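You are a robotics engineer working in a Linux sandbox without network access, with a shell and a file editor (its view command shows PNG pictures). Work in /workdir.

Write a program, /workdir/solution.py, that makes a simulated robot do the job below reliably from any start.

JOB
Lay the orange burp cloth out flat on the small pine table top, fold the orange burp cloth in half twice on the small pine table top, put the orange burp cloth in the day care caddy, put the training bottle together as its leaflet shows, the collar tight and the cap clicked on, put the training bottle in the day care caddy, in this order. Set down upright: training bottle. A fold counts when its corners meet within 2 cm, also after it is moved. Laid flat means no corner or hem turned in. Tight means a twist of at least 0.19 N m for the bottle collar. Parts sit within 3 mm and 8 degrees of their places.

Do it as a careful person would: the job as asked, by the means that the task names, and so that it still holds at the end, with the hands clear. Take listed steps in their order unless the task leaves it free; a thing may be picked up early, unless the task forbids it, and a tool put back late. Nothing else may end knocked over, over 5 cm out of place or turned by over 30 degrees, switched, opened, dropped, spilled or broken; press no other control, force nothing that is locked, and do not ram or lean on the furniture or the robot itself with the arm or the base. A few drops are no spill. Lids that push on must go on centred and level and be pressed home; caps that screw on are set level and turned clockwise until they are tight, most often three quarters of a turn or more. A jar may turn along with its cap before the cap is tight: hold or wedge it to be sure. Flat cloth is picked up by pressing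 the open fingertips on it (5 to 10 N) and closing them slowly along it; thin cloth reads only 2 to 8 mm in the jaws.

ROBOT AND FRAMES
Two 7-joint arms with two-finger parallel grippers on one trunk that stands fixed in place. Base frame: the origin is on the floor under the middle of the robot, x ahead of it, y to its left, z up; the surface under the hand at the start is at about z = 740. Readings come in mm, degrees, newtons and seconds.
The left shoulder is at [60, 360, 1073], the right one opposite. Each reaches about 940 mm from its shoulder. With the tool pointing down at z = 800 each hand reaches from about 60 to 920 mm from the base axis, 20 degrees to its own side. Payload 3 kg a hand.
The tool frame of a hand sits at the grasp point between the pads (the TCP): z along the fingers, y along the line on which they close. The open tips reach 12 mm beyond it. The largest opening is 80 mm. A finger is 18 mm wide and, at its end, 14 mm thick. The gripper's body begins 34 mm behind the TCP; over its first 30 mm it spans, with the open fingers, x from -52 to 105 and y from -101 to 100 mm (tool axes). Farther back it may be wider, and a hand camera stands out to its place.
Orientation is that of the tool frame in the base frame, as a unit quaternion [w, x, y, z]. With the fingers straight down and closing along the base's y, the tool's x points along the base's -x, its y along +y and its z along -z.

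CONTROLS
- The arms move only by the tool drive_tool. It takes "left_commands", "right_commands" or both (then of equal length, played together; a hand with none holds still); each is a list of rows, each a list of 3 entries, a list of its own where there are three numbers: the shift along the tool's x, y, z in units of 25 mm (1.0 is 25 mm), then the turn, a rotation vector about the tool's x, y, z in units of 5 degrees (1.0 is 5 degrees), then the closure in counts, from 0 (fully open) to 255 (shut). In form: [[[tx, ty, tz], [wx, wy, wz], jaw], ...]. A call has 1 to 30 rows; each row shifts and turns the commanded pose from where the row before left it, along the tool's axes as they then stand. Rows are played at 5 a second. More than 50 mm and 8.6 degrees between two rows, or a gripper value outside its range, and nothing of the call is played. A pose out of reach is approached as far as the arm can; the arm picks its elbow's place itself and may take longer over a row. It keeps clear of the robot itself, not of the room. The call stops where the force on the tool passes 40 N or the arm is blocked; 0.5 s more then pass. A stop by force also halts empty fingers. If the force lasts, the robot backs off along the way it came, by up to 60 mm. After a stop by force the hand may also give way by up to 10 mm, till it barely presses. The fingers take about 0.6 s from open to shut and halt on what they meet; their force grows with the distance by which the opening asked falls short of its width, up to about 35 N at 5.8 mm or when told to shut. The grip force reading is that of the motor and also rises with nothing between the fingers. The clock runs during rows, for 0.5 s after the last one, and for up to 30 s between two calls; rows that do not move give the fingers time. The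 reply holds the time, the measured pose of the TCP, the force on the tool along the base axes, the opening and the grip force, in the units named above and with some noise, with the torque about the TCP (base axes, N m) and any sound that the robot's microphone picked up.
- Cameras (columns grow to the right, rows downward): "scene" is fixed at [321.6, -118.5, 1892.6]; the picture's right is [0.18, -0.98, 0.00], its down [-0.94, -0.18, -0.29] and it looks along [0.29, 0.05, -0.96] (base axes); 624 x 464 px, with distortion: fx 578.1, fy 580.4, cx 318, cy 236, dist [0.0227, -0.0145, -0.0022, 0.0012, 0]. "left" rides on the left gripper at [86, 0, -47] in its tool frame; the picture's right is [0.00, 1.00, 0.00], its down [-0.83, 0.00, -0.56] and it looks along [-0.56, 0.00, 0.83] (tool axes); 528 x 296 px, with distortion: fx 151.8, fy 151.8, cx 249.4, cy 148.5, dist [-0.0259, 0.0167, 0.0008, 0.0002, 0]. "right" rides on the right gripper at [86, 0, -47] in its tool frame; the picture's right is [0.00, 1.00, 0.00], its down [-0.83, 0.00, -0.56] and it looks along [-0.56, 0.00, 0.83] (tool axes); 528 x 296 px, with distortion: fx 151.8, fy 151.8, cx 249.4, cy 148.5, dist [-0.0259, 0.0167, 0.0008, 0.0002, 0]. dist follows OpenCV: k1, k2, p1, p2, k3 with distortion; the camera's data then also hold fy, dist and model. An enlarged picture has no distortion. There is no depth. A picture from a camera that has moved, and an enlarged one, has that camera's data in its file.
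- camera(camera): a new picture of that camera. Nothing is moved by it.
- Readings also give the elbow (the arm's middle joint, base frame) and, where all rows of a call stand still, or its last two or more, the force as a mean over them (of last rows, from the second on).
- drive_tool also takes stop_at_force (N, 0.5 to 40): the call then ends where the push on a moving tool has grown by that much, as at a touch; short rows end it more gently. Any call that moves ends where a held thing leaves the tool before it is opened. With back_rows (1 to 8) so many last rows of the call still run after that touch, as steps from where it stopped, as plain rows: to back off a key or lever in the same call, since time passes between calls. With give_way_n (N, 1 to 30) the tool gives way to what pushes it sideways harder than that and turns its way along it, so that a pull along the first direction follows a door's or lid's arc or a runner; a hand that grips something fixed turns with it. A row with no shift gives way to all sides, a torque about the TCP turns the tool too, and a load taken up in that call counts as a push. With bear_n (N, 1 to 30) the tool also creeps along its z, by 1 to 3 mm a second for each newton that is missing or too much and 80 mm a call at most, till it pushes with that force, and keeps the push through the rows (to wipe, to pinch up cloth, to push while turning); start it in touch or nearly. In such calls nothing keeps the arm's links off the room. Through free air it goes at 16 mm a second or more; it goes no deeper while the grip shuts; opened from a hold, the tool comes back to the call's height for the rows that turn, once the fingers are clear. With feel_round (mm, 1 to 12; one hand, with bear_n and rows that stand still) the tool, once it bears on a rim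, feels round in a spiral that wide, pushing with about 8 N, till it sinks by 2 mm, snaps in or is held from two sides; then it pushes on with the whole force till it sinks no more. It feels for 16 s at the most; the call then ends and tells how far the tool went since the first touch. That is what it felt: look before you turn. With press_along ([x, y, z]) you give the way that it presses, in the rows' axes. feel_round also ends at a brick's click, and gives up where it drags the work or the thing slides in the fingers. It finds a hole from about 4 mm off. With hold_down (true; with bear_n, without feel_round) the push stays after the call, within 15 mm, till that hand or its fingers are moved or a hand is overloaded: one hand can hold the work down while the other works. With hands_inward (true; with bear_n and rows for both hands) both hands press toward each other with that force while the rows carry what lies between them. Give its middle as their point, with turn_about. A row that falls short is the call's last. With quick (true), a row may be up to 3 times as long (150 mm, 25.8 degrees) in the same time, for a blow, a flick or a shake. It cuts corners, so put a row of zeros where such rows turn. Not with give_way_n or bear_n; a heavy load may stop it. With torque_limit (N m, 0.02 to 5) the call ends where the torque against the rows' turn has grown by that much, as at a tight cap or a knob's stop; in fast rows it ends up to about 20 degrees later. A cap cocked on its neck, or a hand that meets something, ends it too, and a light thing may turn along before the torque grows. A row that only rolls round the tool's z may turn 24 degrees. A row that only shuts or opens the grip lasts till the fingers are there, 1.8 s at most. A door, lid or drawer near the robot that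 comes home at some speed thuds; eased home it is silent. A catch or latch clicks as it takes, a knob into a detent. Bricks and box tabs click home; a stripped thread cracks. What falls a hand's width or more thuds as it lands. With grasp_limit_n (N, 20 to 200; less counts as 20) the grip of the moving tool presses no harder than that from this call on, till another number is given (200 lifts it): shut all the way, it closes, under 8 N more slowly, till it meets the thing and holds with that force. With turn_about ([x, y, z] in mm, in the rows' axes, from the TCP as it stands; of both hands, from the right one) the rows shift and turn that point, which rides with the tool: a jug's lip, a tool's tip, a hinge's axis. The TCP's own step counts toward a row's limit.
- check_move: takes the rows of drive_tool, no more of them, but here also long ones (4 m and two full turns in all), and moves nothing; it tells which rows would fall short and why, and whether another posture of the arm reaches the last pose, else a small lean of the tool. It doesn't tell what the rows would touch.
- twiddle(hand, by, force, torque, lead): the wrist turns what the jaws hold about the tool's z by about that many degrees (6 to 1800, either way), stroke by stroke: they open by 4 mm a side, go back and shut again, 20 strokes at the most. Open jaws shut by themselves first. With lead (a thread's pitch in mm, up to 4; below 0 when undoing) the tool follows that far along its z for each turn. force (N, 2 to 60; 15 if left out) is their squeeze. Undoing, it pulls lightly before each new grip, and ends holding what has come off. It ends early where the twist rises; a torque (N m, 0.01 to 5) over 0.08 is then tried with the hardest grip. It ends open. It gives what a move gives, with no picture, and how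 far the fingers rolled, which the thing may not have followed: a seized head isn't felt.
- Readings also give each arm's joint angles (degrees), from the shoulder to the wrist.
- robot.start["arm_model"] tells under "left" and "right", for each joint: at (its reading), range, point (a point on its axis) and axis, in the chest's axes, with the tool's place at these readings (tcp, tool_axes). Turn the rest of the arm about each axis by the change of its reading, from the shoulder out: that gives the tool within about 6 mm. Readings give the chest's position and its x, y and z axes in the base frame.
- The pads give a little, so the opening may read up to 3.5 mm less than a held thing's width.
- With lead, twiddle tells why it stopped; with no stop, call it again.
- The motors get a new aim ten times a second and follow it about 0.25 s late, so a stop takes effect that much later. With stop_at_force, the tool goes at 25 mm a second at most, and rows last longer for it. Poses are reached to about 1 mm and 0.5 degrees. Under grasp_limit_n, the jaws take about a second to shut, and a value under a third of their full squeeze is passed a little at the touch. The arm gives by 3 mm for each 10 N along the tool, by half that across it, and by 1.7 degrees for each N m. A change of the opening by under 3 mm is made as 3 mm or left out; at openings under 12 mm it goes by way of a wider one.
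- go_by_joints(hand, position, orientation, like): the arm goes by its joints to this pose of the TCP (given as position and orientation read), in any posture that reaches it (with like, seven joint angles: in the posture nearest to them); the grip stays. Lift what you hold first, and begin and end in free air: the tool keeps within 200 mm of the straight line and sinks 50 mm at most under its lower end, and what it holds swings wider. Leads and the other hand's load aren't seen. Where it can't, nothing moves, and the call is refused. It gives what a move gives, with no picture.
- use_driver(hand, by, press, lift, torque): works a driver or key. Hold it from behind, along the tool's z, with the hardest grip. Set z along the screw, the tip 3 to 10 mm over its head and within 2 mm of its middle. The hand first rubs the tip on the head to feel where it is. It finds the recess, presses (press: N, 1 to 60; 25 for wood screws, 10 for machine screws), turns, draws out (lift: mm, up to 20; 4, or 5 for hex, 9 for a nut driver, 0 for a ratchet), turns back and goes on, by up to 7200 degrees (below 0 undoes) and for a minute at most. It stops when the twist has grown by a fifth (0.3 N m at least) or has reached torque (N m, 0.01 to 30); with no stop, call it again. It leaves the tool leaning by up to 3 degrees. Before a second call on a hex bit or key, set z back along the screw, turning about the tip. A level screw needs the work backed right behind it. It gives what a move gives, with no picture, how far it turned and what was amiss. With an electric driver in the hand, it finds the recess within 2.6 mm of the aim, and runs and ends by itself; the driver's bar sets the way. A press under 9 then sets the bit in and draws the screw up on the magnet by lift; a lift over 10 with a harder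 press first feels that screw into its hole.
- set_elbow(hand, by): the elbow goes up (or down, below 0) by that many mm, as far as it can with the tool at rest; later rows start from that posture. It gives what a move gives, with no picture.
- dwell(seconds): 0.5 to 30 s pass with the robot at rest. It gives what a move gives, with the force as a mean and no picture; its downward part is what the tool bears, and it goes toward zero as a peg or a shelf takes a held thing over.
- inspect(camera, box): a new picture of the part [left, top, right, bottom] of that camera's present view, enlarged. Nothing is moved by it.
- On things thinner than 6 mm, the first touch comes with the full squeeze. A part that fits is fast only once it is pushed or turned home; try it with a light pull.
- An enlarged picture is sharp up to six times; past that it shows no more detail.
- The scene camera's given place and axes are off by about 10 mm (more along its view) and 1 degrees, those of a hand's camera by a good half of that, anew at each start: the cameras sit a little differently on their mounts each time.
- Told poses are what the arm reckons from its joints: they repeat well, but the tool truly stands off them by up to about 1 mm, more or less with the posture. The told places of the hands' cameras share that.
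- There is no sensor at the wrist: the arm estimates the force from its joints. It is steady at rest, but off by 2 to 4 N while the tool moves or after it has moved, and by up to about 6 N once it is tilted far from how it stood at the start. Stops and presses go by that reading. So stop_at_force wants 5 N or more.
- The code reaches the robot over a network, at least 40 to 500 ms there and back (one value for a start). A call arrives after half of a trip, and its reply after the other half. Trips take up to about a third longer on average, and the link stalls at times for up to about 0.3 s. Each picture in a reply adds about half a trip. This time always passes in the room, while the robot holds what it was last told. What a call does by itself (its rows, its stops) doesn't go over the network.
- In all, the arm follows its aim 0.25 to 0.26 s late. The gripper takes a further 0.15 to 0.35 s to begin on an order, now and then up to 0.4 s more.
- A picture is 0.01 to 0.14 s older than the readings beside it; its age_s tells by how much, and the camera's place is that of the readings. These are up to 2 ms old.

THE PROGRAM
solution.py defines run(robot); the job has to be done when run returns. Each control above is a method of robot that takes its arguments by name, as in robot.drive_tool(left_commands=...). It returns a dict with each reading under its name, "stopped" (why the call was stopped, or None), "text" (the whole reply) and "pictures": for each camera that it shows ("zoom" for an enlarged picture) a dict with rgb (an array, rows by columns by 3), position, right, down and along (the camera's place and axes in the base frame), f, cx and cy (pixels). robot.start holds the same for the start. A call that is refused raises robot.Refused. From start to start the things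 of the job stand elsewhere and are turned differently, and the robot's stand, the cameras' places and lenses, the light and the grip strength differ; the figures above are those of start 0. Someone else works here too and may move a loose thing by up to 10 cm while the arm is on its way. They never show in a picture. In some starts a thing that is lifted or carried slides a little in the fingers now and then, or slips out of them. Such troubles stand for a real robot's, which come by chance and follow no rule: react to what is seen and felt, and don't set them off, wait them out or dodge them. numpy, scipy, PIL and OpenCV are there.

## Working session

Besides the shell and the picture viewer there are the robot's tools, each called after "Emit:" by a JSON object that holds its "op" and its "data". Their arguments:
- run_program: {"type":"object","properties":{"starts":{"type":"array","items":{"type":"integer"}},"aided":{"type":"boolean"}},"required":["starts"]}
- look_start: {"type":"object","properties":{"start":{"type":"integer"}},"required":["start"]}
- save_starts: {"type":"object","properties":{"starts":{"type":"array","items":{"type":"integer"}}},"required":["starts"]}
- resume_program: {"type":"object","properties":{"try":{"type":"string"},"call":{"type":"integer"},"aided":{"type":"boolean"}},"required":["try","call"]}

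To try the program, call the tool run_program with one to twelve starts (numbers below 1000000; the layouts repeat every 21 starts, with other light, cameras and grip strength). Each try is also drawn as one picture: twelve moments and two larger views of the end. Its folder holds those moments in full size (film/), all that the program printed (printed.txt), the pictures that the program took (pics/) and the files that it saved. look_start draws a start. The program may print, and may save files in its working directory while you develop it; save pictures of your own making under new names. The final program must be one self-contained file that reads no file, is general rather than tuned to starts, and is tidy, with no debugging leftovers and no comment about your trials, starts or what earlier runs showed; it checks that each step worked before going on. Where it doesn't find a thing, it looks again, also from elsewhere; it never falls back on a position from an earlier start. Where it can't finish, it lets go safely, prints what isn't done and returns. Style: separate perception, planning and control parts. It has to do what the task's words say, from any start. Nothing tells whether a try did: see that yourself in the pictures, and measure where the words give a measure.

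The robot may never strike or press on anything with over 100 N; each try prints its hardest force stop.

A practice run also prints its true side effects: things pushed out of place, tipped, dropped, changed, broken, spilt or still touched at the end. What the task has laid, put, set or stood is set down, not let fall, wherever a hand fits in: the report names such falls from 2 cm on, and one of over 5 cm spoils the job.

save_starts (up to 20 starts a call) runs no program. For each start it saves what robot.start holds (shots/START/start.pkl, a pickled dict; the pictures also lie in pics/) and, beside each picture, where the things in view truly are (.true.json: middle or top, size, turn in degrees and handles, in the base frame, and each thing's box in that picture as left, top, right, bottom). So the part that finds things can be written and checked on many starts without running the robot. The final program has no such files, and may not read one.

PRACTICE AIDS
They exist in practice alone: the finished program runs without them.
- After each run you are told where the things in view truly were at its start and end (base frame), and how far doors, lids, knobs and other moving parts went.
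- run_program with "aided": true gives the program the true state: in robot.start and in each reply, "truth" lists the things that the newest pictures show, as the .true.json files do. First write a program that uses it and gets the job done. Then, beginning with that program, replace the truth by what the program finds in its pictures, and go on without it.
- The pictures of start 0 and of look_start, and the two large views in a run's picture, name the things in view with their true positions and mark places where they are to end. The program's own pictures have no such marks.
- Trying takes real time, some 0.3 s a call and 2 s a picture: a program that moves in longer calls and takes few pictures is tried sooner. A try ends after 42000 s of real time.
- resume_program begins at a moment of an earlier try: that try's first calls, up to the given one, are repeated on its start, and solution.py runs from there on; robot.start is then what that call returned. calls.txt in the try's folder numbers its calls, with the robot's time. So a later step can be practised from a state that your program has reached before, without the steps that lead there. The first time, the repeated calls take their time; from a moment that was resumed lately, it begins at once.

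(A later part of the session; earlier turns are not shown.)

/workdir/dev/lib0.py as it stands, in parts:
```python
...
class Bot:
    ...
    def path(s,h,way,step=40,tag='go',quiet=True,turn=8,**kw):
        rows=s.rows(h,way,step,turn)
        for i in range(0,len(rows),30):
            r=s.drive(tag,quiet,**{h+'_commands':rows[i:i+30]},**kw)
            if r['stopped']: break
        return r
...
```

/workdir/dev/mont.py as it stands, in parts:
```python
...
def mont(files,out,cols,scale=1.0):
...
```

View /workdir/runs/171_start311/film.png

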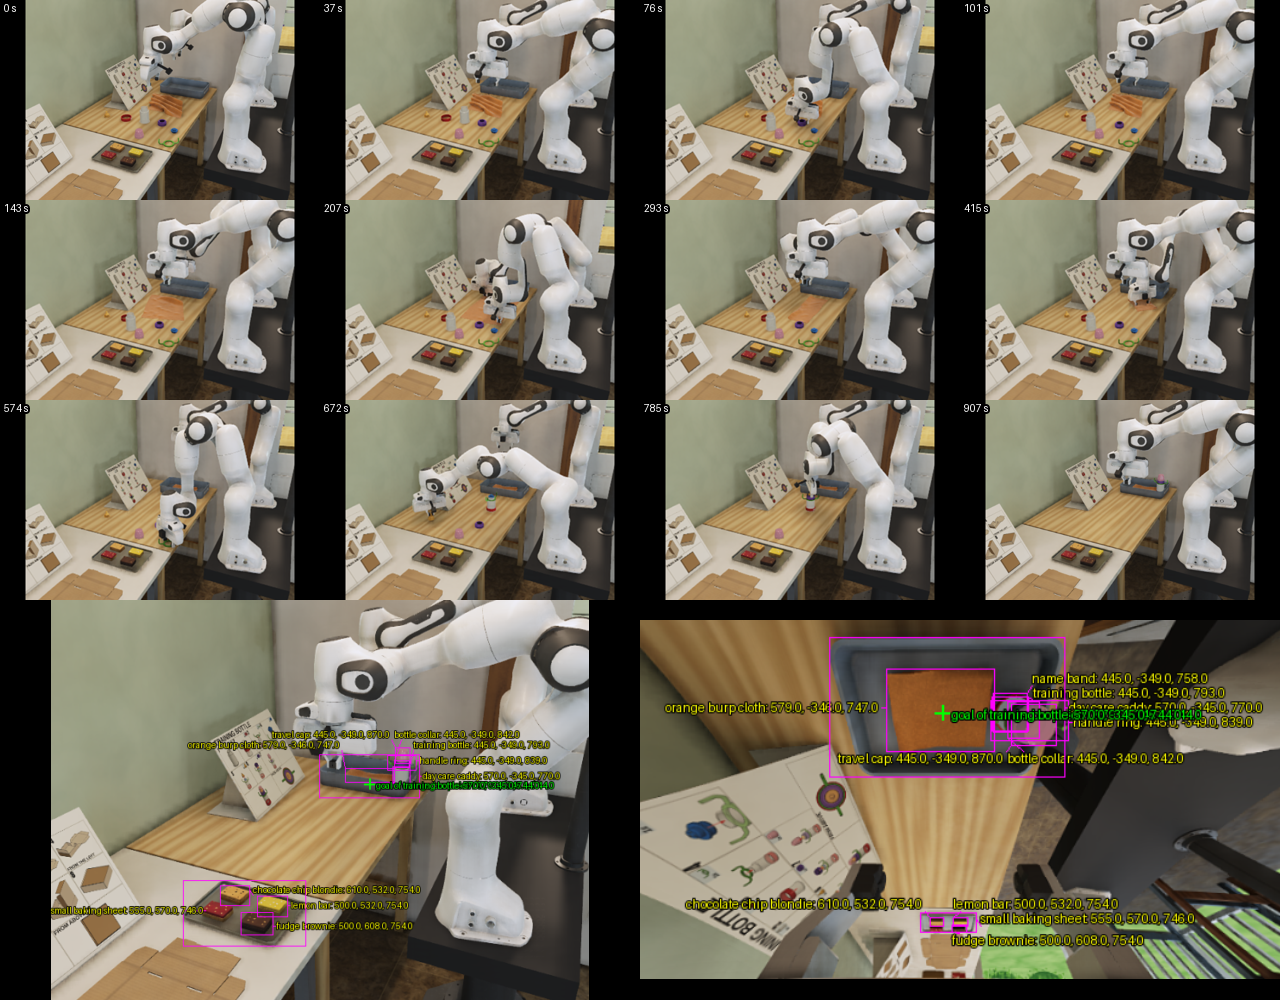

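```bash
cd /workdir; ls runs/171_start311; ls runs/171_start311/pics | grep png | head -40 | tr '\n' ' '; echo; head -5 runs/171_start311/calls.txt | cut -c1-250; grep -c -i "click" runs/171_start3*/calls.txt; grep -i -h "left the tool\|thud\|crack" runs/171_start3*/calls.txt | cut -c1-200 | head; cat dev/mont.py
```

```text
calls.txt
film
film.png
pics
printed.txt
solution.py
000_left.png 000_right.png 000_scene.png 003_left.png 004_right.png 007_left.png 008_right.png 010_left.png 011_right.png 014_left.png 015_right.png 019_right.png 027_right.png 034_zoom.png 038_zoom.png 043_zoom.png 056_zoom.png 060_zoom.png 073_zoom.png 082_right.png 083_zoom.png 092_left.png 109_zoom.png 113_right.png 114_zoom.png 122_left.png 123_right.png 141_zoom.png 149_left.png 150_right.png 169_zoom.png 178_left.png 179_right.png 191_left.png 192_right.png 212_zoom.png 216_right.png 231_zoom.png 235_zoom.png 239_right.png 
1 1.1 s drive_tool
2 2.6 s drive_tool
3 2.8 s camera
4 3.1 s camera
5 6.2 s drive_tool
runs/171_start306/calls.txt:0
runs/171_start307/calls.txt:0
runs/171_start308/calls.txt:0
runs/171_start309/calls.txt:0
runs/171_start310/calls.txt:0
runs/171_start311/calls.txt:0
runs/171_start312/calls.txt:0
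runs/171_start313/calls.txt:0
runs/171_start314/calls.txt:0
runs/171_start315/calls.txt:0
runs/171_start316/calls.txt:0
runs/171_start317/calls.txt:0
import sys,cv2,numpy as np,os
def mont(files,out,cols,scale=1.0):
    ims=[]
    for f in files:
        im=cv2.imread(f)
        if scale!=1: im=cv2.resize(im,None,fx=scale,fy=scale,interpolation=cv2.INTER_AREA if scale<1 else cv2.INTER_CUBIC)
        cv2.putText(im,os.path.basename(f)[:-4][-18:],(3,14),0,0.45,(0,255,255),1); ims.append(im)
    h=max(i.shape[0] for i in ims); w=max(i.shape[1] for i in ims)
    rows=(len(ims)+cols-1)//cols
    M=np.zeros((rows*h,cols*w,3),np.uint8)
    for k,i in enumerate(ims): M[k//cols*h:k//cols*h+i.shape[0],k%cols*w:k%cols*w+i.shape[1]]=i
    cv2.imwrite(out,M,[cv2.IMWRITE_JPEG_QUALITY,92])
if __name__=='__main__':
    mont(sys.argv[4:],sys.argv[1],int(sys.argv[2]),float(sys.argv[3]))
```

```bash
cd /workdir; cat > dev/flatpics.py <<'E'
"""flatpics.py RUN: the last look at the cloth before the first fold, for each try of a run"""
import sys,glob,os,shutil
sys.path.insert(0,'/workdir/dev'); from mont import mont
out=[]
for d in sorted(glob.glob('/workdir/runs/%s_start*'%sys.argv[1])):
    F=sorted(glob.glob(d+'/pics/*.png'),key=lambda f:int(os.path.basename(f).split('_')[0]))[3:]
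    k=''.join(os.path.basename(f).split('_')[1][0] for f in F); i=k.rfind('zlrlr')
    t='/tmp/%s.png'%d[-3:]; shutil.copy(F[i],t); out.append(t)
mont(out,'/workdir/view/flat.png',3,0.85)
E
python dev/flatpics.py 171
```

```text
(no output)
```

View /workdir/view/flat.png

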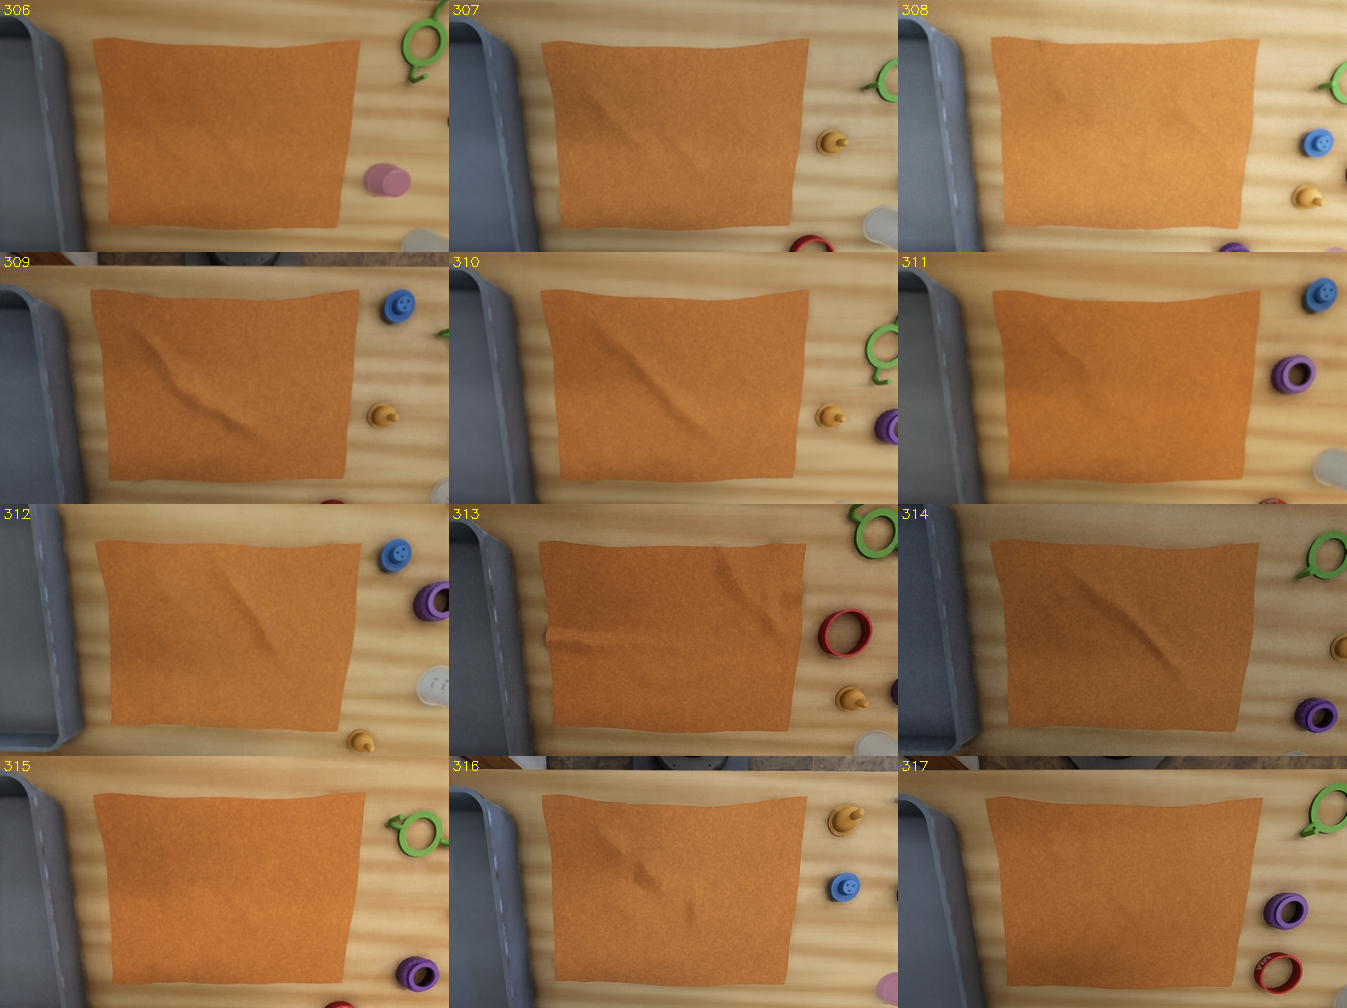

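Emit:
{"op": "run_program", "data": {"starts": [318,319,320,321,322,323,324,325,326,327,328,329]}}

```text
start 318: the program ran to its end; ended at 597 s after 386 calls; force stops 0; side effects: none; picture: runs/172_start318/film.png
truly, at the start (base frame, mm): orange burp cloth middle [606.0, -146.0, 751.0], its own corners [[528.0, -259.0, 741.0], [770.0, -289.0, 746.0], [686.0, -31.0, 741.0], [441.0, -4.0, 742.0]], 60% lying open; small pine table top top [710.0, -133.0, 740.0], turned 90.0 degrees; day caddy top [570.0, -445.0, 744.0], turned -90.0 degrees; training bottle middle [756.0, 320.0, 789.0], turned 176.0 degrees; name band middle [693.0, 62.0, 749.0], turned -1.0 degrees; handle ring middle [422.0, 105.0, 757.0], turned 21.0 degrees; air vent middle [541.0, 259.0, 751.0], turned 96.0 degrees; bottle nipple middle [579.0, 53.0, 758.0], turned 32.0 degrees; bottle collar middle [608.0, 163.0, 752.0], turned 122.0 degrees; travel cap middle [701.0, 217.0, 761.0], turned -115.0 degrees; day care caddy middle [570.0, -445.0, 770.0], turned -90.0 degrees; chocolate chip blondie middle [610.0, 432.0, 754.0], turned -93.0 degrees; lemon bar middle [500.0, 432.0, 754.0], turned -89.0 degrees
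truly, at the end (base frame, mm): orange burp cloth middle [520.0, -115.0, 742.0], its own corners [[709.0, -179.0, 742.0], [712.0, -170.0, 741.0], [336.0, -176.0, 739.0], [337.0, -183.0, 740.0]], 50% lying open; small pine table top top [710.0, -133.0, 740.0], turned 90.0 degrees; day caddy top [570.0, -445.0, 744.0], turned -90.0 degrees; training bottle middle [756.0, 320.0, 789.0], turned 176.0 degrees; name band middle [445.0, 289.0, 749.0], turned 74.0 degrees; handle ring middle [393.0, 160.0, 757.0], turned 26.0 degrees; air vent middle [541.0, 259.0, 751.0], turned 96.0 degrees; bottle nipple middle [515.0, 179.0, 758.0], turned 31.0 degrees; bottle collar middle [608.0, 163.0, 752.0], turned 122.0 degrees; travel cap middle [701.0, 217.0, 761.0], turned -115.0 degrees; lemon bar middle [500.0, 432.0, 754.0], turned -89.0 degrees; day care caddy middle [570.0, -445.0, 770.0], turned -90.0 degrees; fudge brownie middle [500.0, 507.0, 754.0], turned -87.0 degrees; small baking sheet middle [555.0, 470.0, 746.0], turned -90.0 degrees; chocolate chip blondie middle [610.0, 432.0, 754.0], turned -93.0 degrees; raspberry bar middle [610.0, 507.0, 754.0], turned -91.0 degrees
Stopped: the cloth could not be brought to the table's edge.
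Not done: fold the cloth in half twice; put the cloth in the caddy; put the bottle together; put the bottle in the caddy.

start 319: the program ran to its end; ended at 891 s after 545 calls; force stops 0; side effects: none; picture: runs/172_start319/film.png
truly, at the start (base frame, mm): orange burp cloth middle [623.0, -40.0, 751.0], its own corners [[555.0, -160.0, 741.0], [800.0, -166.0, 746.0], [693.0, 82.0, 741.0], [446.0, 86.0, 742.0]], 61% lying open; small pine table top top [760.0, -32.0, 740.0], turned 90.0 degrees; day caddy top [620.0, -345.0, 744.0], turned -90.0 degrees; training bottle middle [842.0, 304.0, 789.0], turned -81.0 degrees; name band middle [763.0, 166.0, 749.0], turned 35.0 degrees; handle ring middle [642.0, 328.0, 757.0], turned -68.0 degrees; air vent middle [482.0, 307.0, 751.0], turned 101.0 degrees; bottle nipple middle [440.0, 165.0, 758.0], turned -83.0 degrees; bottle collar middle [658.0, 170.0, 752.0], turned 126.0 degrees; travel cap middle [746.0, 332.0, 761.0], turned -84.0 degrees; day care caddy middle [620.0, -345.0, 770.0], turned -90.0 degrees; lemon bar middle [550.0, 533.0, 754.0], turned -89.0 degrees; chocolate chip blondie middle [660.0, 533.0, 754.0], turned -93.0 degrees; small baking sheet middle [605.0, 570.0, 746.0], turned -90.0 degrees; fudge brownie middle [550.0, 608.0, 754.0], turned -87.0 degrees; raspberry bar middle [660.0, 608.0, 754.0], turned -91.0 degrees
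truly, at the end (base frame, mm): orange burp cloth middle [630.0, -345.0, 746.0], its own corners [[535.0, -287.0, 745.0], [536.0, -287.0, 745.0], [540.0, -290.0, 748.0], [537.0, -283.0, 748.0]], 27% lying open; small pine table top top [760.0, -32.0, 740.0], turned 90.0 degrees; day caddy top [620.0, -345.0, 744.0], turned -90.0 degrees; training bottle middle [496.0, -347.0, 793.0], turned -161.0 degrees; name band middle [496.0, -347.0, 758.0], turned -35.0 degrees; handle ring middle [496.0, -347.0, 839.0], turned -178.0 degrees; bottle nipple middle [496.0, -348.0, 863.0], turned -169.0 degrees; bottle collar middle [496.0, -347.0, 842.0], turned 31.0 degrees; travel cap middle [496.0, -347.0, 869.0], turned -116.0 degrees; day care caddy middle [620.0, -345.0, 770.0], turned -90.0 degrees; lemon bar middle [550.0, 533.0, 754.0], turned -89.0 degrees; fudge brownie middle [550.0, 608.0, 754.0], turned -87.0 degrees; small baking sheet middle [605.0, 570.0, 746.0], turned -90.0 degrees
The job is done.

start 320: the program ran to its end; ended at 1159 s after 690 calls; force stops 0; side effects: none; picture: runs/172_start320/film.png
truly, at the start (base frame, mm): orange burp cloth middle [485.0, -97.0, 751.0], its own corners [[389.0, -194.0, 741.0], [624.0, -265.0, 746.0], [583.0, 4.0, 741.0], [345.0, 69.0, 742.0]], 61% lying open; small pine table top top [610.0, -82.0, 740.0], turned 90.0 degrees; day caddy top [470.0, -395.0, 744.0], turned -90.0 degrees; training bottle middle [489.0, 293.0, 789.0], turned 127.0 degrees; name band middle [617.0, 69.0, 749.0], turned -101.0 degrees; handle ring middle [346.0, 198.0, 757.0], turned -93.0 degrees; air vent middle [348.0, 321.0, 751.0], turned 83.0 degrees; bottle nipple middle [476.0, 174.0, 758.0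], turned 34.0 degrees; bottle collar middle [698.0, 290.0, 752.0], turned -43.0 degrees; travel cap middle [695.0, 205.0, 761.0], turned -86.0 degrees; day care caddy middle [470.0, -395.0, 770.0], turned -90.0 degrees; chocolate chip blondie middle [510.0, 483.0, 754.0], turned -93.0 degrees; bottle leaflet middle [849.0, 17.0, 873.0], turned -88.0 degrees
truly, at the end (base frame, mm): orange burp cloth middle [484.0, -397.0, 747.0], its own corners [[390.0, -331.0, 747.0], [395.0, -329.0, 745.0], [396.0, -341.0, 749.0], [390.0, -339.0, 748.0]], 29% lying open; small pine table top top [610.0, -82.0, 740.0], turned 90.0 degrees; day caddy top [470.0, -395.0, 744.0], turned -90.0 degrees; training bottle middle [345.0, -398.0, 793.0], turned -3.0 degrees; name band middle [345.0, -398.0, 758.0], turned 167.0 degrees; handle ring middle [345.0, -398.0, 839.0], turned 173.0 degrees; bottle nipple middle [345.0, -399.0, 863.0], turned -65.0 degrees; bottle collar middle [345.0, -398.0, 842.0], turned -166.0 degrees; travel cap middle [345.0, -398.0, 869.0], turned 119.0 degrees; lemon bar middle [400.0, 483.0, 754.0], turned -89.0 degrees; day care caddy middle [470.0, -395.0, 770.0], turned -90.0 degrees; chocolate chip blondie middle [510.0, 483.0, 754.0], turned -93.0 degrees; small baking sheet middle [455.0, 520.0, 746.0], turned -90.0 degrees; fudge brownie middle [400.0, 558.0, 754.0], turned -87.0 degrees; raspberry bar middle [510.0, 558.0, 754.0], turned -91.0 degrees
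The job is done.

start 321: the program ran to its end; ended at 954 s after 559 calls; force stops 0; side effects: none; picture: runs/172_start321/film.png
truly, at the start (base frame, mm): orange burp cloth middle [548.0, -111.0, 751.0], its own corners [[453.0, -210.0, 741.0], [689.0, -277.0, 746.0], [645.0, -9.0, 741.0], [406.0, 54.0, 742.0]], 60% lying open; small pine table top top [710.0, -82.0, 740.0], turned 90.0 degrees; day caddy top [570.0, -395.0, 744.0], turned -90.0 degrees; training bottle middle [638.0, 298.0, 789.0], turned 152.0 degrees; name band middle [759.0, 211.0, 749.0], turned 62.0 degrees; handle ring middle [455.0, 172.0, 757.0], turned 56.0 degrees; air vent middle [477.0, 317.0, 751.0], turned 66.0 degrees; bottle nipple middle [637.0, 177.0, 758.0], turned 46.0 degrees; bottle collar middle [741.0, 377.0, 752.0], turned 99.0 degrees; travel cap middle [741.0, 84.0, 761.0], turned -97.0 degrees; day care caddy middle [570.0, -395.0, 770.0], turned -90.0 degrees; lemon bar middle [500.0, 483.0, 754.0], turned -89.0 degrees; chocolate chip blondie middle [610.0, 483.0, 754.0], turned -93.0 degrees; bottle leaflet middle [943.0, 0.0, 873.0], turned -88.0 degrees; small baking sheet middle [555.0, 520.0, 746.0], turned -90.0 degrees; fudge brownie middle [500.0, 558.0, 754.0], turned -87.0 degrees
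truly, at the end (base frame, mm): orange burp cloth middle [577.0, -393.0, 747.0], its own corners [[495.0, -330.0, 745.0], [493.0, -331.0, 745.0], [489.0, -328.0, 750.0], [481.0, -325.0, 749.0]], 27% lying open; small pine table top top [710.0, -82.0, 740.0], turned 90.0 degrees; day caddy top [570.0, -395.0, 744.0], turned -90.0 degrees; training bottle middle [445.0, -396.0, 793.0], turned 51.0 degrees; name band middle [445.0, -396.0, 758.0], turned -62.0 degrees; handle ring middle [444.0, -396.0, 839.0], turned -4.0 degrees; bottle nipple middle [444.0, -396.0, 863.0], turned -51.0 degrees; bottle collar middle [445.0, -396.0, 842.0], turned -23.0 degrees; travel cap middle [445.0, -396.0, 870.0], turned -143.0 degrees; day care caddy middle [570.0, -395.0, 770.0], turned -90.0 degrees; lemon bar middle [500.0, 483.0, 754.0], turned -89.0 degrees; fudge brownie middle [500.0, 558.0, 754.0], turned -87.0 degrees; small baking sheet middle [555.0, 520.0, 746.0], turned -90.0 degrees; chocolate chip blondie middle [610.0, 483.0, 754.0], turned -93.0 degrees; raspberry bar middle [610.0, 558.0, 754.0], turned -91.0 degrees
The job is done.

start 322: the program ran to its end; ended at 904 s after 597 calls; force stops 0; side effects: none; picture: runs/172_start322/film.png
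truly, at the start (base frame, mm): orange burp cloth middle [543.0, -96.0, 751.0], its own corners [[462.0, -207.0, 741.0], [704.0, -242.0, 746.0], [626.0, 17.0, 741.0], [382.0, 50.0, 742.0]], 60% lying open; small pine table top top [710.0, -82.0, 740.0], turned 90.0 degrees; day caddy top [570.0, -395.0, 744.0], turned -90.0 degrees; training bottle middle [619.0, 233.0, 789.0], turned -97.0 degrees; name band middle [771.0, 39.0, 749.0], turned 101.0 degrees; handle ring middle [464.0, 280.0, 757.0], turned 34.0 degrees; air vent middle [587.0, 312.0, 751.0], turned -27.0 degrees; bottle nipple middle [442.0, 156.0, 758.0], turned -13.0 degrees; bottle collar middle [780.0, 288.0, 752.0], turned -25.0 degrees; travel cap middle [682.0, 316.0, 761.0], turned 10.0 degrees; day care caddy middle [570.0, -395.0, 770.0], turned -90.0 degrees; chocolate chip blondie middle [610.0, 483.0, 754.0], turned -93.0 degrees; lemon bar middle [500.0, 483.0, 754.0], turned -89.0 degrees; small baking sheet middle [555.0, 520.0, 746.0], turned -90.0 degrees
truly, at the end (base frame, mm): orange burp cloth middle [581.0, -395.0, 746.0], its own corners [[486.0, -334.0, 746.0], [486.0, -335.0, 745.0], [494.0, -339.0, 748.0], [491.0, -332.0, 747.0]], 27% lying open; small pine table top top [710.0, -82.0, 740.0], turned 90.0 degrees; day caddy top [570.0, -395.0, 744.0], turned -90.0 degrees; training bottle middle [446.0, -398.0, 793.0], turned -31.0 degrees; name band middle [445.0, -399.0, 758.0], turned -75.0 degrees; handle ring middle [445.0, -399.0, 839.0], turned 176.0 degrees; bottle nipple middle [446.0, -398.0, 863.0], turned 67.0 degrees; bottle collar middle [446.0, -398.0, 842.0], turned 112.0 degrees; travel cap middle [446.0, -398.0, 869.0], turned -95.0 degrees;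 day care caddy middle [570.0, -395.0, 770.0], turned -90.0 degrees; lemon bar middle [500.0, 483.0, 754.0], turned -89.0 degrees; fudge brownie middle [500.0, 558.0, 754.0], turned -87.0 degrees; small baking sheet middle [555.0, 520.0, 746.0], turned -90.0 degrees; chocolate chip blondie middle [610.0, 483.0, 754.0], turned -93.0 degrees; raspberry bar middle [610.0, 558.0, 754.0], turned -91.0 degrees
The job is done.

start 323: the program ran to its end; ended at 1021 s after 644 calls; force stops 0; side effects: none; picture: runs/172_start323/film.png
truly, at the start (base frame, mm): orange burp cloth middle [720.0, -158.0, 751.0], its own corners [[638.0, -267.0, 741.0], [879.0, -307.0, 746.0], [805.0, -46.0, 741.0], [561.0, -9.0, 742.0]], 60% lying open; small pine table top top [810.0, -132.0, 740.0], turned 90.0 degrees; day caddy top [670.0, -445.0, 744.0], turned -90.0 degrees; training bottle middle [792.0, 252.0, 789.0], turned -177.0 degrees; name band middle [716.0, 109.0, 749.0], turned 138.0 degrees; handle ring middle [508.0, 159.0, 757.0], turned -93.0 degrees; air vent middle [553.0, 281.0, 751.0], turned 30.0 degrees; bottle nipple middle [613.0, 128.0, 758.0], turned 6.0 degrees; bottle collar middle [646.0, 211.0, 752.0], turned -45.0 degrees; travel cap middle [815.0, 132.0, 761.0], turned 134.0 degrees; lemon bar middle [600.0, 433.0, 754.0], turned -89.0 degrees; chocolate chip blondie middle [710.0, 433.0, 754.0], turned -93.0 degrees; small baking sheet middle [655.0, 470.0, 746.0], turned -90.0 degrees; day care caddy middle [670.0, -445.0, 770.0], turned -90.0 degrees; fudge brownie middle [600.0, 508.0, 754.0], turned -87.0 degrees; raspberry bar middle [710.0, 508.0, 754.0], turned -91.0 degrees
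truly, at the end (base frame, mm): orange burp cloth middle [681.0, -447.0, 747.0], its own corners [[586.0, -392.0, 746.0], [586.0, -392.0, 745.0], [594.0, -385.0, 748.0], [591.0, -378.0, 747.0]], 27% lying open; small pine table top top [810.0, -132.0, 740.0], turned 90.0 degrees; day caddy top [670.0, -445.0, 744.0], turned -90.0 degrees; training bottle middle [544.0, -445.0, 793.0], turned -73.0 degrees; name band middle [544.0, -445.0, 758.0], turned 162.0 degrees; handle ring middle [544.0, -445.0, 839.0], turned -4.0 degrees; bottle nipple middle [544.0, -446.0, 863.0], turned 114.0 degrees; bottle collar middle [544.0, -445.0, 842.0], turned 24.0 degrees; travel cap middle [544.0, -445.0, 869.0], turned 50.0 degrees; day care caddy middle [670.0, -445.0, 770.0], turned -90.0 degrees; lemon bar middle [600.0, 433.0, 754.0], turned -89.0 degrees; fudge brownie middle [600.0, 508.0, 754.0], turned -87.0 degrees; small baking sheet middle [655.0, 470.0, 746.0], turned -90.0 degrees
truly, parts that move: brown pizza box inner wall turns from 90 (shut) to 0 (open) degrees: -0 at the start, -0 to -0 on the way, -0 at the end; brown pizza box left front ear turns from 90 (shut) to 0 (open) degrees: -0 at the start, -0 to -0 on the way, -0 at the end
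The job is done.

start 324: the program ran to its end; ended at 1006 s after 586 calls; force stops 0; side effects: none; picture: runs/172_start324/film.png
truly, at the start (base frame, mm): orange burp cloth middle [661.0, -59.0, 751.0], its own corners [[574.0, -165.0, 741.0], [816.0, -211.0, 746.0], [749.0, 51.0, 741.0], [506.0, 94.0, 742.0]], 60% lying open; small pine table top top [760.0, -32.0, 740.0], turned 90.0 degrees; day caddy top [620.0, -345.0, 744.0], turned -90.0 degrees; training bottle middle [651.0, 219.0, 789.0], turned -147.0 degrees; name band middle [780.0, 233.0, 749.0], turned 75.0 degrees; handle ring middle [484.0, 297.0, 757.0], turned 98.0 degrees; air vent middle [543.0, 184.0, 751.0], turned 139.0 degrees; bottle nipple middle [569.0, 342.0, 758.0], turned -83.0 degrees; bottle collar middle [666.0, 343.0, 752.0], turned -113.0 degrees; travel cap middle [861.0, 368.0, 761.0], turned 97.0 degrees; day care caddy middle [620.0, -345.0, 770.0], turned -90.0 degrees; bottle leaflet middle [953.0, -88.0, 873.0], turned -101.0 degrees; lemon bar middle [550.0, 533.0, 754.0], turned -89.0 degrees
truly, at the end (base frame, mm): orange burp cloth middle [633.0, -341.0, 748.0], its own corners [[539.0, -279.0, 746.0], [539.0, -276.0, 745.0], [546.0, -282.0, 748.0], [542.0, -278.0, 747.0]], 26% lying open; small pine table top top [760.0, -32.0, 740.0], turned 90.0 degrees; day caddy top [620.0, -345.0, 744.0], turned -90.0 degrees; training bottle middle [495.0, -349.0, 793.0], turned 91.0 degrees; name band middle [496.0, -349.0, 758.0], turned -40.0 degrees; handle ring middle [495.0, -349.0, 839.0], turned 1.0 degrees; air vent middle [495.0, -349.0, 843.0], turned 15.0 degrees; bottle collar middle [495.0, -349.0, 842.0], turned 103.0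 degrees; travel cap middle [495.0, -349.0, 869.0], turned -40.0 degrees; day care caddy middle [620.0, -345.0, 770.0], turned -90.0 degrees; lemon bar middle [550.0, 533.0, 754.0], turned -89.0 degrees; fudge brownie middle [550.0, 608.0, 754.0], turned -87.0 degrees; small baking sheet middle [605.0, 570.0, 746.0], turned -90.0 degrees
The job is done.

start 325: the program ran to its end; ended at 931 s after 591 calls; force stops 0; side effects: none; picture: runs/172_start325/film.png
truly, at the start (base frame, mm): orange burp cloth middle [418.0, -59.0, 751.0], its own corners [[327.0, -161.0, 741.0], [565.0, -220.0, 746.0], [512.0, 46.0, 741.0], [271.0, 100.0, 742.0]], 60% lying open; small pine table top top [610.0, -82.0, 740.0], turned 90.0 degrees; day caddy top [470.0, -395.0, 744.0], turned -90.0 degrees; training bottle middle [430.0, 147.0, 789.0], turned 98.0 degrees; name band middle [563.0, 224.0, 749.0], turned 32.0 degrees; handle ring middle [330.0, 217.0, 757.0], turned 99.0 degrees; air vent middle [554.0, 313.0, 751.0], turned 22.0 degrees; bottle nipple middle [655.0, 74.0, 758.0], turned 28.0 degrees; bottle collar middle [427.0, 264.0, 752.0], turned -31.0 degrees; travel cap middle [800.0, 190.0, 761.0], turned 80.0 degrees; day care caddy middle [470.0, -395.0, 770.0], turned -90.0 degrees
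truly, at the end (base frame, mm): orange burp cloth middle [479.0, -394.0, 746.0], its own corners [[386.0, -332.0, 746.0], [386.0, -332.0, 745.0], [391.0, -336.0, 748.0], [388.0, -330.0, 746.0]], 26% lying open; small pine table top top [610.0, -82.0, 740.0], turned 90.0 degrees; day caddy top [470.0, -395.0, 744.0], turned -90.0 degrees; training bottle middle [346.0, -399.0, 793.0], turned -3.0 degrees; name band middle [347.0, -399.0, 758.0], turned -42.0 degrees; handle ring middle [346.0, -399.0, 839.0], turned 2.0 degrees; bottle collar middle [346.0, -399.0, 842.0], turned -155.0 degrees; travel cap middle [346.0, -399.0, 869.0], turned 23.0 degrees; lemon bar middle [400.0, 483.0, 754.0], turned -89.0 degrees; day care caddy middle [470.0, -395.0, 770.0], turned -90.0 degrees; chocolate chip blondie middle [510.0, 483.0, 754.0], turned -93.0 degrees; small baking sheet middle [455.0, 520.0, 746.0], turned -90.0 degrees; fudge brownie middle [400.0, 558.0, 754.0], turned -87.0 degrees; raspberry bar middle [510.0, 558.0, 754.0], turned -91.0 degrees; bottle leaflet middle [827.0, -102.0, 873.0], turned -87.0 degrees
truly, parts that move: brown pizza box inner wall turns from 90 (shut) to 0 (open) degrees: -0 at the start, -0 to -0 on the way, -0 at the end
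The job is done.

start 326: the program ran to its end; ended at 953 s after 544 calls; force stops 0; side effects: none; picture: runs/172_start326/film.png
truly, at the start (base frame, mm): orange burp cloth middle [462.0, -102.0, 751.0], its own corners [[378.0, -211.0, 741.0], [620.0, -252.0, 746.0], [548.0, 9.0, 741.0], [304.0, 48.0, 742.0]], 61% lying open; small pine table top top [610.0, -82.0, 740.0], turned 90.0 degrees; day caddy top [470.0, -395.0, 744.0], turned -90.0 degrees; training bottle middle [324.0, 375.0, 789.0], turned -84.0 degrees; name band middle [615.0, 84.0, 749.0], turned -51.0 degrees; handle ring middle [320.0, 225.0, 757.0], turned 69.0 degrees; air vent middle [414.0, 267.0, 751.0], turned 94.0 degrees; bottle nipple middle [486.0, 169.0, 758.0], turned -80.0 degrees; bottle collar middle [490.0, 271.0, 752.0], turned 68.0 degrees; travel cap middle [630.0, 255.0, 761.0], turned -151.0 degrees; chocolate chip blondie middle [510.0, 483.0, 754.0], turned -93.0 degrees; lemon bar middle [400.0, 483.0, 754.0], turned -89.0 degrees; bottle leaflet middle [813.0, -128.0, 873.0], turned -88.0 degrees; day care caddy middle [470.0, -395.0, 770.0], turned -90.0 degrees; small baking sheet middle [455.0, 520.0, 746.0], turned -90.0 degrees; raspberry bar middle [510.0, 558.0, 754.0], turned -91.0 degrees
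truly, at the end (base frame, mm): orange burp cloth middle [480.0, -402.0, 746.0], its own corners [[390.0, -332.0, 746.0], [390.0, -339.0, 745.0], [397.0, -334.0, 748.0], [394.0, -331.0, 747.0]], 27% lying open; small pine table top top [610.0, -82.0, 740.0], turned 90.0 degrees; day caddy top [470.0, -395.0, 744.0], turned -90.0 degrees; training bottle middle [344.0, -398.0, 793.0], turned -175.0 degrees; name band middle [344.0, -398.0, 758.0], turned 176.0 degrees; handle ring middle [345.0, -398.0, 839.0], turned -1.0 degrees; bottle nipple middle [345.0, -399.0, 863.0], turned -173.0 degrees; bottle collar middle [344.0, -398.0, 842.0], turned -44.0 degrees; travel cap middle [344.0, -398.0, 869.0], turned 144.0 degrees; lemon bar middle [400.0, 483.0, 754.0], turned -89.0 degrees; day care caddy middle [470.0, -395.0, 770.0], turned -90.0 degrees; chocolate chip blondie middle [510.0, 483.0, 754.0], turned -93.0 degrees; small baking sheet middle [455.0, 520.0, 746.0], turned -90.0 degrees; fudge brownie middle [400.0, 558.0, 754.0], turned -87.0 degrees; raspberry bar middle [510.0, 558.0, 754.0], turned -91.0 degrees; bottle leaflet middle [813.0, -128.0, 873.0], turned -88.0 degrees
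truly, parts that move: brown pizza box inner wall turns from 90 (shut) to 0 (open) degrees: -0 at the start, -0 to -0 on the way, -0 at the end
The job is done.

start 327: the program ran to its end; ended at 1072 s after 649 calls; force stops 0; side effects: none; picture: runs/172_start327/film.png
truly, at the start (base frame, mm): orange burp cloth middle [585.0, -121.0, 751.0], its own corners [[493.0, -222.0, 741.0], [731.0, -282.0, 746.0], [679.0, -16.0, 741.0], [439.0, 41.0, 742.0]], 61% lying open; small pine table top top [710.0, -132.0, 740.0], turned 90.0 degrees; day caddy top [570.0, -445.0, 744.0], turned -90.0 degrees; training bottle middle [559.0, 125.0, 789.0], turned -122.0 degrees; name band middle [785.0, 65.0, 749.0], turned -173.0 degrees; handle ring middle [436.0, 135.0, 757.0], turned 164.0 degrees; air vent middle [631.0, 283.0, 751.0], turned -68.0 degrees; bottle nipple middle [504.0, 237.0, 758.0], turned 50.0 degrees; bottle collar middle [869.0, 213.0, 752.0], turned -157.0 degrees; travel cap middle [679.0, 85.0, 761.0], turned 44.0 degrees; day care caddy middle [570.0, -445.0, 770.0], turned -90.0 degrees; chocolate chip blondie middle [610.0, 433.0, 754.0], turned -93.0 degrees; lemon bar middle [500.0, 433.0, 754.0], turned -89.0 degrees; small baking sheet middle [555.0, 470.0, 746.0], turned -90.0 degrees; raspberry bar middle [610.0, 508.0, 754.0], turned -91.0 degrees; fudge brownie middle [500.0, 508.0, 754.0], turned -87.0 degrees
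truly, at the end (base frame, mm): orange burp cloth middle [574.0, -443.0, 746.0], its own corners [[482.0, -379.0, 745.0], [480.0, -386.0, 745.0], [492.0, -385.0, 750.0], [483.0, -380.0, 748.0]], 27% lying open; small pine table top top [710.0, -132.0, 740.0], turned 90.0 degrees; day caddy top [570.0, -445.0, 744.0], turned -90.0 degrees; training bottle middle [445.0, -446.0, 793.0], turned 130.0 degrees; name band middle [445.0, -446.0, 758.0], turned 37.0 degrees; handle ring middle [446.0, -446.0, 839.0], turned -5.0 degrees; bottle collar middle [445.0, -446.0, 842.0], turned 42.0 degrees; travel cap middle [445.0, -446.0, 870.0], turned -13.0 degrees; lemon bar middle [500.0, 433.0, 754.0], turned -89.0 degrees; day care caddy middle [570.0, -445.0, 770.0], turned -90.0 degrees; fudge brownie middle [500.0, 508.0, 754.0], turned -87.0 degrees; small baking sheet middle [555.0, 470.0, 746.0], turned -90.0 degrees; chocolate chip blondie middle [610.0, 433.0, 754.0], turned -93.0 degrees; raspberry bar middle [610.0, 508.0, 754.0], turned -91.0 degrees
The job is done.

start 328: the program ran to its end; ended at 937 s after 622 calls; force stops 0; side effects: none; picture: runs/172_start328/film.png
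truly, at the start (base frame, mm): orange burp cloth middle [556.0, -44.0, 751.0], its own corners [[452.0, -134.0, 744.0], [684.0, -219.0, 746.0], [661.0, 51.0, 741.0], [428.0, 133.0, 742.0]], 60% lying open; small pine table top top [710.0, -33.0, 740.0], turned 90.0 degrees; day caddy top [570.0, -345.0, 744.0], turned -90.0 degrees; training bottle middle [569.0, 264.0, 789.0], turned -131.0 degrees; name band middle [652.0, 155.0, 749.0], turned -127.0 degrees; handle ring middle [458.0, 305.0, 757.0], turned -78.0 degrees; air vent middle [766.0, 267.0, 751.0], turned -74.0 degrees; bottle nipple middle [493.0, 175.0, 758.0], turned -95.0 degrees; bottle collar middle [600.0, 368.0, 752.0], turned 12.0 degrees; travel cap middle [763.0, 344.0, 761.0], turned -23.0 degrees; day care caddy middle [570.0, -345.0, 770.0], turned -90.0 degrees; lemon bar middle [500.0, 532.0, 754.0], turned -89.0 degrees
truly, at the end (base frame, mm): orange burp cloth middle [583.0, -347.0, 747.0], its own corners [[492.0, -286.0, 745.0], [490.0, -292.0, 745.0], [493.0, -288.0, 747.0], [489.0, -284.0, 746.0]], 26% lying open; small pine table top top [710.0, -33.0, 740.0], turned 90.0 degrees; day caddy top [570.0, -345.0, 744.0], turned -90.0 degrees; training bottle middle [445.0, -346.0, 793.0], turned 107.0 degrees; name band middle [445.0, -346.0, 758.0], turned 175.0 degrees; handle ring middle [445.0, -346.0, 839.0], turned 174.0 degrees; bottle nipple middle [445.0, -346.0, 863.0], turned 148.0 degrees; bottle collar middle [445.0, -346.0, 842.0], turned 94.0 degrees; travel cap middle [445.0, -346.0, 870.0], turned -90.0 degrees; day care caddy middle [570.0, -345.0, 770.0], turned -90.0 degrees; lemon bar middle [500.0, 532.0, 754.0], turned -89.0 degrees; fudge brownie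 middle [500.0, 608.0, 754.0], turned -87.0 degrees; chocolate chip blondie middle [610.0, 532.0, 754.0], turned -93.0 degrees; small baking sheet middle [555.0, 570.0, 746.0], turned -90.0 degrees
The job is done.

start 329: the program ran to its end; ended at 948 s after 523 calls; force stops 0; side effects: none; picture: runs/172_start329/film.png
truly, at the start (base frame, mm): orange burp cloth middle [629.0, -56.0, 751.0], its own corners [[536.0, -158.0, 741.0], [773.0, -219.0, 746.0], [724.0, 48.0, 741.0], [485.0, 107.0, 742.0]], 61% lying open; small pine table top top [710.0, -82.0, 740.0], turned 90.0 degrees; day caddy top [570.0, -395.0, 744.0], turned -90.0 degrees; training bottle middle [846.0, 275.0, 789.0], turned 49.0 degrees; name band middle [564.0, 142.0, 749.0], turned 95.0 degrees; handle ring middle [457.0, 260.0, 757.0], turned -81.0 degrees; air vent middle [542.0, 219.0, 751.0], turned -109.0 degrees; bottle nipple middle [411.0, 132.0, 758.0], turned -76.0 degrees; bottle collar middle [728.0, 118.0, 752.0], turned 86.0 degrees; travel cap middle [735.0, 286.0, 761.0], turned 0.0 degrees; chocolate chip blondie middle [610.0, 483.0, 754.0], turned -93.0 degrees; lemon bar middle [500.0, 483.0, 754.0], turned -89.0 degrees; small baking sheet middle [555.0, 520.0, 746.0], turned -90.0 degrees; raspberry bar middle [610.0, 558.0, 754.0], turned -91.0 degrees; bottle leaflet middle [881.0, -146.0, 873.0], turned -92.0 degrees; fudge brownie middle [500.0, 558.0, 754.0], turned -87.0 degrees
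truly, at the end (base frame, mm): orange burp cloth middle [582.0, -396.0, 746.0], its own corners [[490.0, -331.0, 746.0], [493.0, -331.0, 745.0], [493.0, -340.0, 748.0], [490.0, -333.0, 747.0]], 27% lying open; small pine table top top [710.0, -82.0, 740.0], turned 90.0 degrees; day caddy top [570.0, -395.0, 744.0], turned -90.0 degrees; training bottle middle [445.0, -397.0, 793.0], turned -44.0 degrees; name band middle [445.0, -397.0, 758.0], turned 8.0 degrees; handle ring middle [445.0, -397.0, 839.0], turned -177.0 degrees; air vent middle [445.0, -397.0, 843.0], turned 136.0 degrees; bottle nipple middle [445.0, -397.0, 863.0], turned -173.0 degrees; bottle collar middle [445.0, -397.0, 842.0], turned -42.0 degrees; travel cap middle [445.0, -397.0, 869.0], turned -55.0 degrees; day care caddy middle [570.0, -395.0, 770.0], turned -90.0 degrees; lemon bar middle [500.0, 483.0, 754.0], turned -89.0 degrees; fudge brownie middle [500.0, 558.0, 754.0], turned -87.0 degrees; small baking sheet middle [555.0, 520.0, 746.0], turned -90.0 degrees; chocolate chip blondie middle [610.0, 483.0, 754.0], turned -93.0 degrees; raspberry bar middle [610.0, 558.0, 754.0], turned -91.0 degrees
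The job is done.
```

```bash
cd /workdir; cp solution.py data/solution_run171.py; d=runs/172_start318/pics; ls $d | grep png | tail -42 | tr '\n' ' '; python dev/mont.py view/a.png 4 0.7 $(ls $d/*zoom.png | tail -16)
```

```text
134_zoom.png 138_right.png 139_zoom.png 143_right.png 156_zoom.png 164_left.png 165_right.png 182_zoom.png 190_left.png 191_right.png 208_zoom.png 216_left.png 217_right.png 228_left.png 229_right.png 249_zoom.png 253_right.png 268_zoom.png 271_zoom.png 274_right.png 286_zoom.png 290_zoom.png 293_right.png 306_zoom.png 310_zoom.png 314_right.png 325_zoom.png 329_zoom.png 333_right.png 345_zoom.png 349_zoom.png 353_right.png 364_zoom.png 368_zoom.png 372_right.png 384_zoom.png 387_zoom.png 390_right.png 402_zoom.png 406_zoom.png 409_right.png 422_zoom.png 
```

View /workdir/view/a.png

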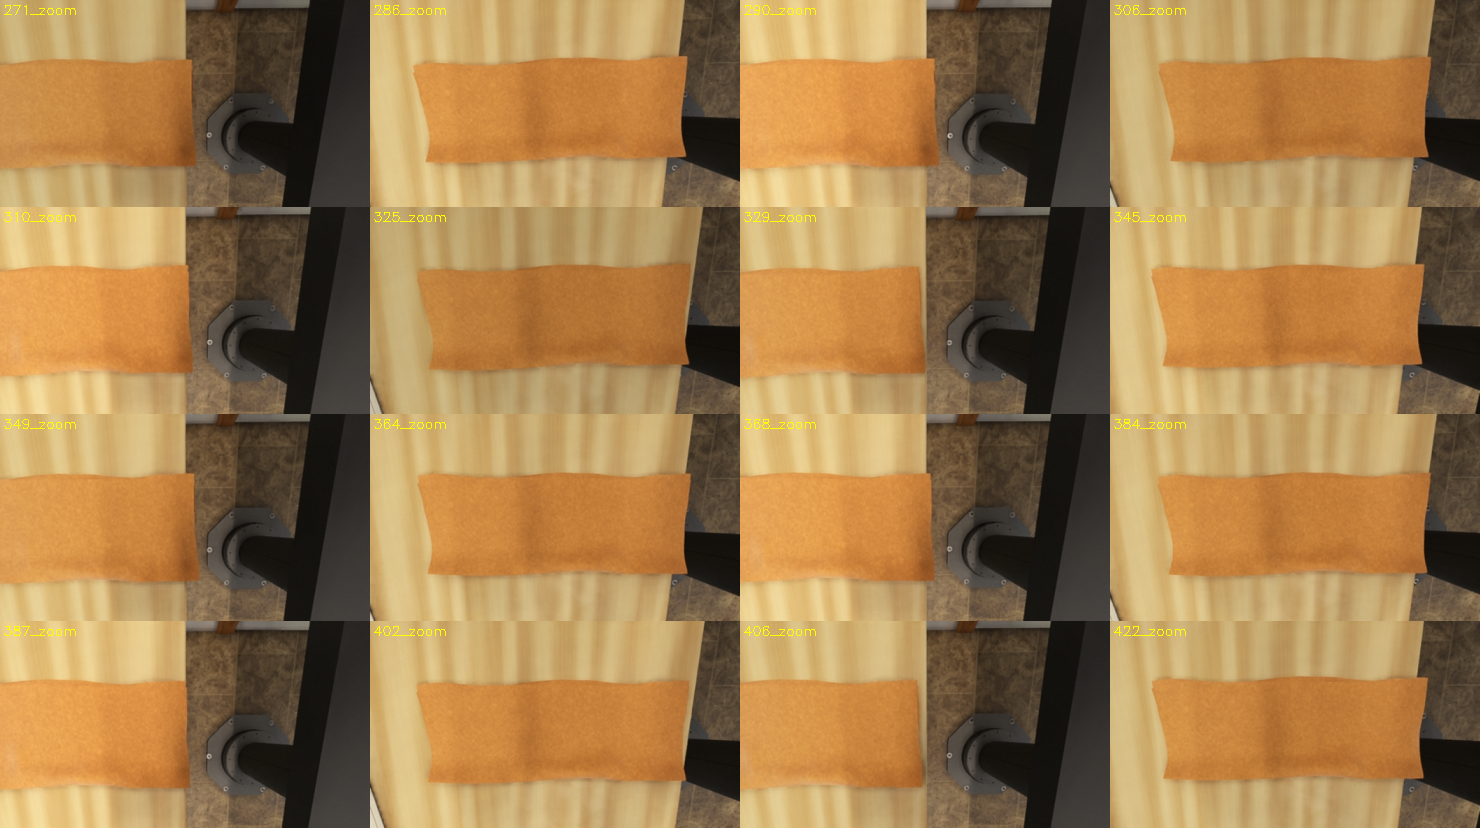

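```bash
cd /workdir; cat dev/devlib.py | head -40; ls runs/172_start318/pics | head -12 | tr '\n' ' '; cat runs/172_start318/pics/310_zoom.json | tr -d ' \n' | cut -c1-500; ls dev | tr '\n' ' '
```

```text
"""dev helpers: build the sources into a module, logging proxy"""
import glob,types,sys,pickle,os,builtins,time,json
import numpy as np
np.set_printoptions(precision=1,suppress=True,linewidth=220)
def source(): return ''.join(open(f).read() for f in sorted(glob.glob('/workdir/src/*.py')))
def build(src=None):
    src=src or source()
    m=types.ModuleType('core'); sys.modules['core']=m
    import linecache; linecache.cache['core.py']=(len(src),None,src.splitlines(True),'core.py')
    exec(compile(src,'core.py','exec'),m.__dict__); return m
class Proxy:
    def __init__(s,robot):
        s.r=robot; s.start=robot.start; s.Refused=robot.Refused; s.truth={}; s.n=0; s.last=robot.start; s.note(robot.start); s.f=open('calls.log','a'); s.g=open('moves.pk','ab')
    def note(s,r):
        for t in r.get('truth') or []: s.truth[t['name']]=t
    def __getattr__(s,name):
        fn=getattr(s.r,name)
        def call(**k):
            r=fn(**k); s.n+=1; s.note(r)
            if name!='check_move': s.last=r
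            if name in('drive_tool','go_by_joints'): pickle.dump((s.n,name,k,{a:b for a,b in r.items() if a not in('pictures','truth')}),s.g); s.g.flush()
            hs=[h for h in('left','right') if (h+'_commands' in k or k.get('hand')==h) and h+'_position' in r]
            extra=[l[:130] for l in r['text'].split('\n') if not l.startswith(('left_','right_','time','chest','stops so far'))] if name in('drive_tool','go_by_joints') else ''
            print(s.n,r.get('time'),name,{a:b for a,b in k.items() if not a.endswith(('commands','position','orientation','like'))} or '',*[f"{h[0]}[{len(k.get(h+'_commands',[]))}] {r[h+'_position']} F{r[h+'_force']} Tz{r[h+'_ft_torque'][2]} w{r[h+'_width']} g{r[h+'_grasp_force']} E{[int(v) for v in r[h+'_elbow']]}"+(" J%s"%[round(v) for v in r[h+'_joint angles']] if h=='right' else '') for h in hs],extra or '',file=s.f,flush=True)
            return r
        return call
000_left.json 000_left.png 000_right.json 000_right.png 000_scene.json 000_scene.png 003_left.json 003_left.png 004_right.json 004_right.png 007_left.json 007_left.png {"position":[348.7,-109.9,969.9],"right":[-1.0,0.0014,-0.0036],"down":[0.0006,0.9776,0.2106],"along":[0.0039,0.2106,-0.9775],"f":239.4,"cx":263.2,"cy":217.9,"age_s":0.075}
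__pycache__ asm.py bench.py bl.sh cl.py cl.sh clothonly.py clothx.py collect.py devlib.py e1.py e2.py e3.py e4.py e5.py e6.py ed.py edge.py elbow.py emu.py f1rel.py f1stat.py f2.py flatpics.py folds.sh fs.py fs2.py fs3.py last.sh layouts.py lib0.py low.py mont.py paths.txt pic_at.py plot.py q.py queue.json quiet.txt results.txt sheet.py show.sh slip.py sp.sh st.sh t_arm.py t_cal.py t_cloth.py t_col.py t_edge.py t_hem.py t_hem2.py t_hem3.py t_lie.py t_look.py t_near.py t_over.py t_pad.py t_plan.py t_prof.py t_prof2.py t_scene.py t_top.py t_true.py t_up.py t_w.py top.py use.sh wall.py whole.py wrap.py x1.py x2.py 
```

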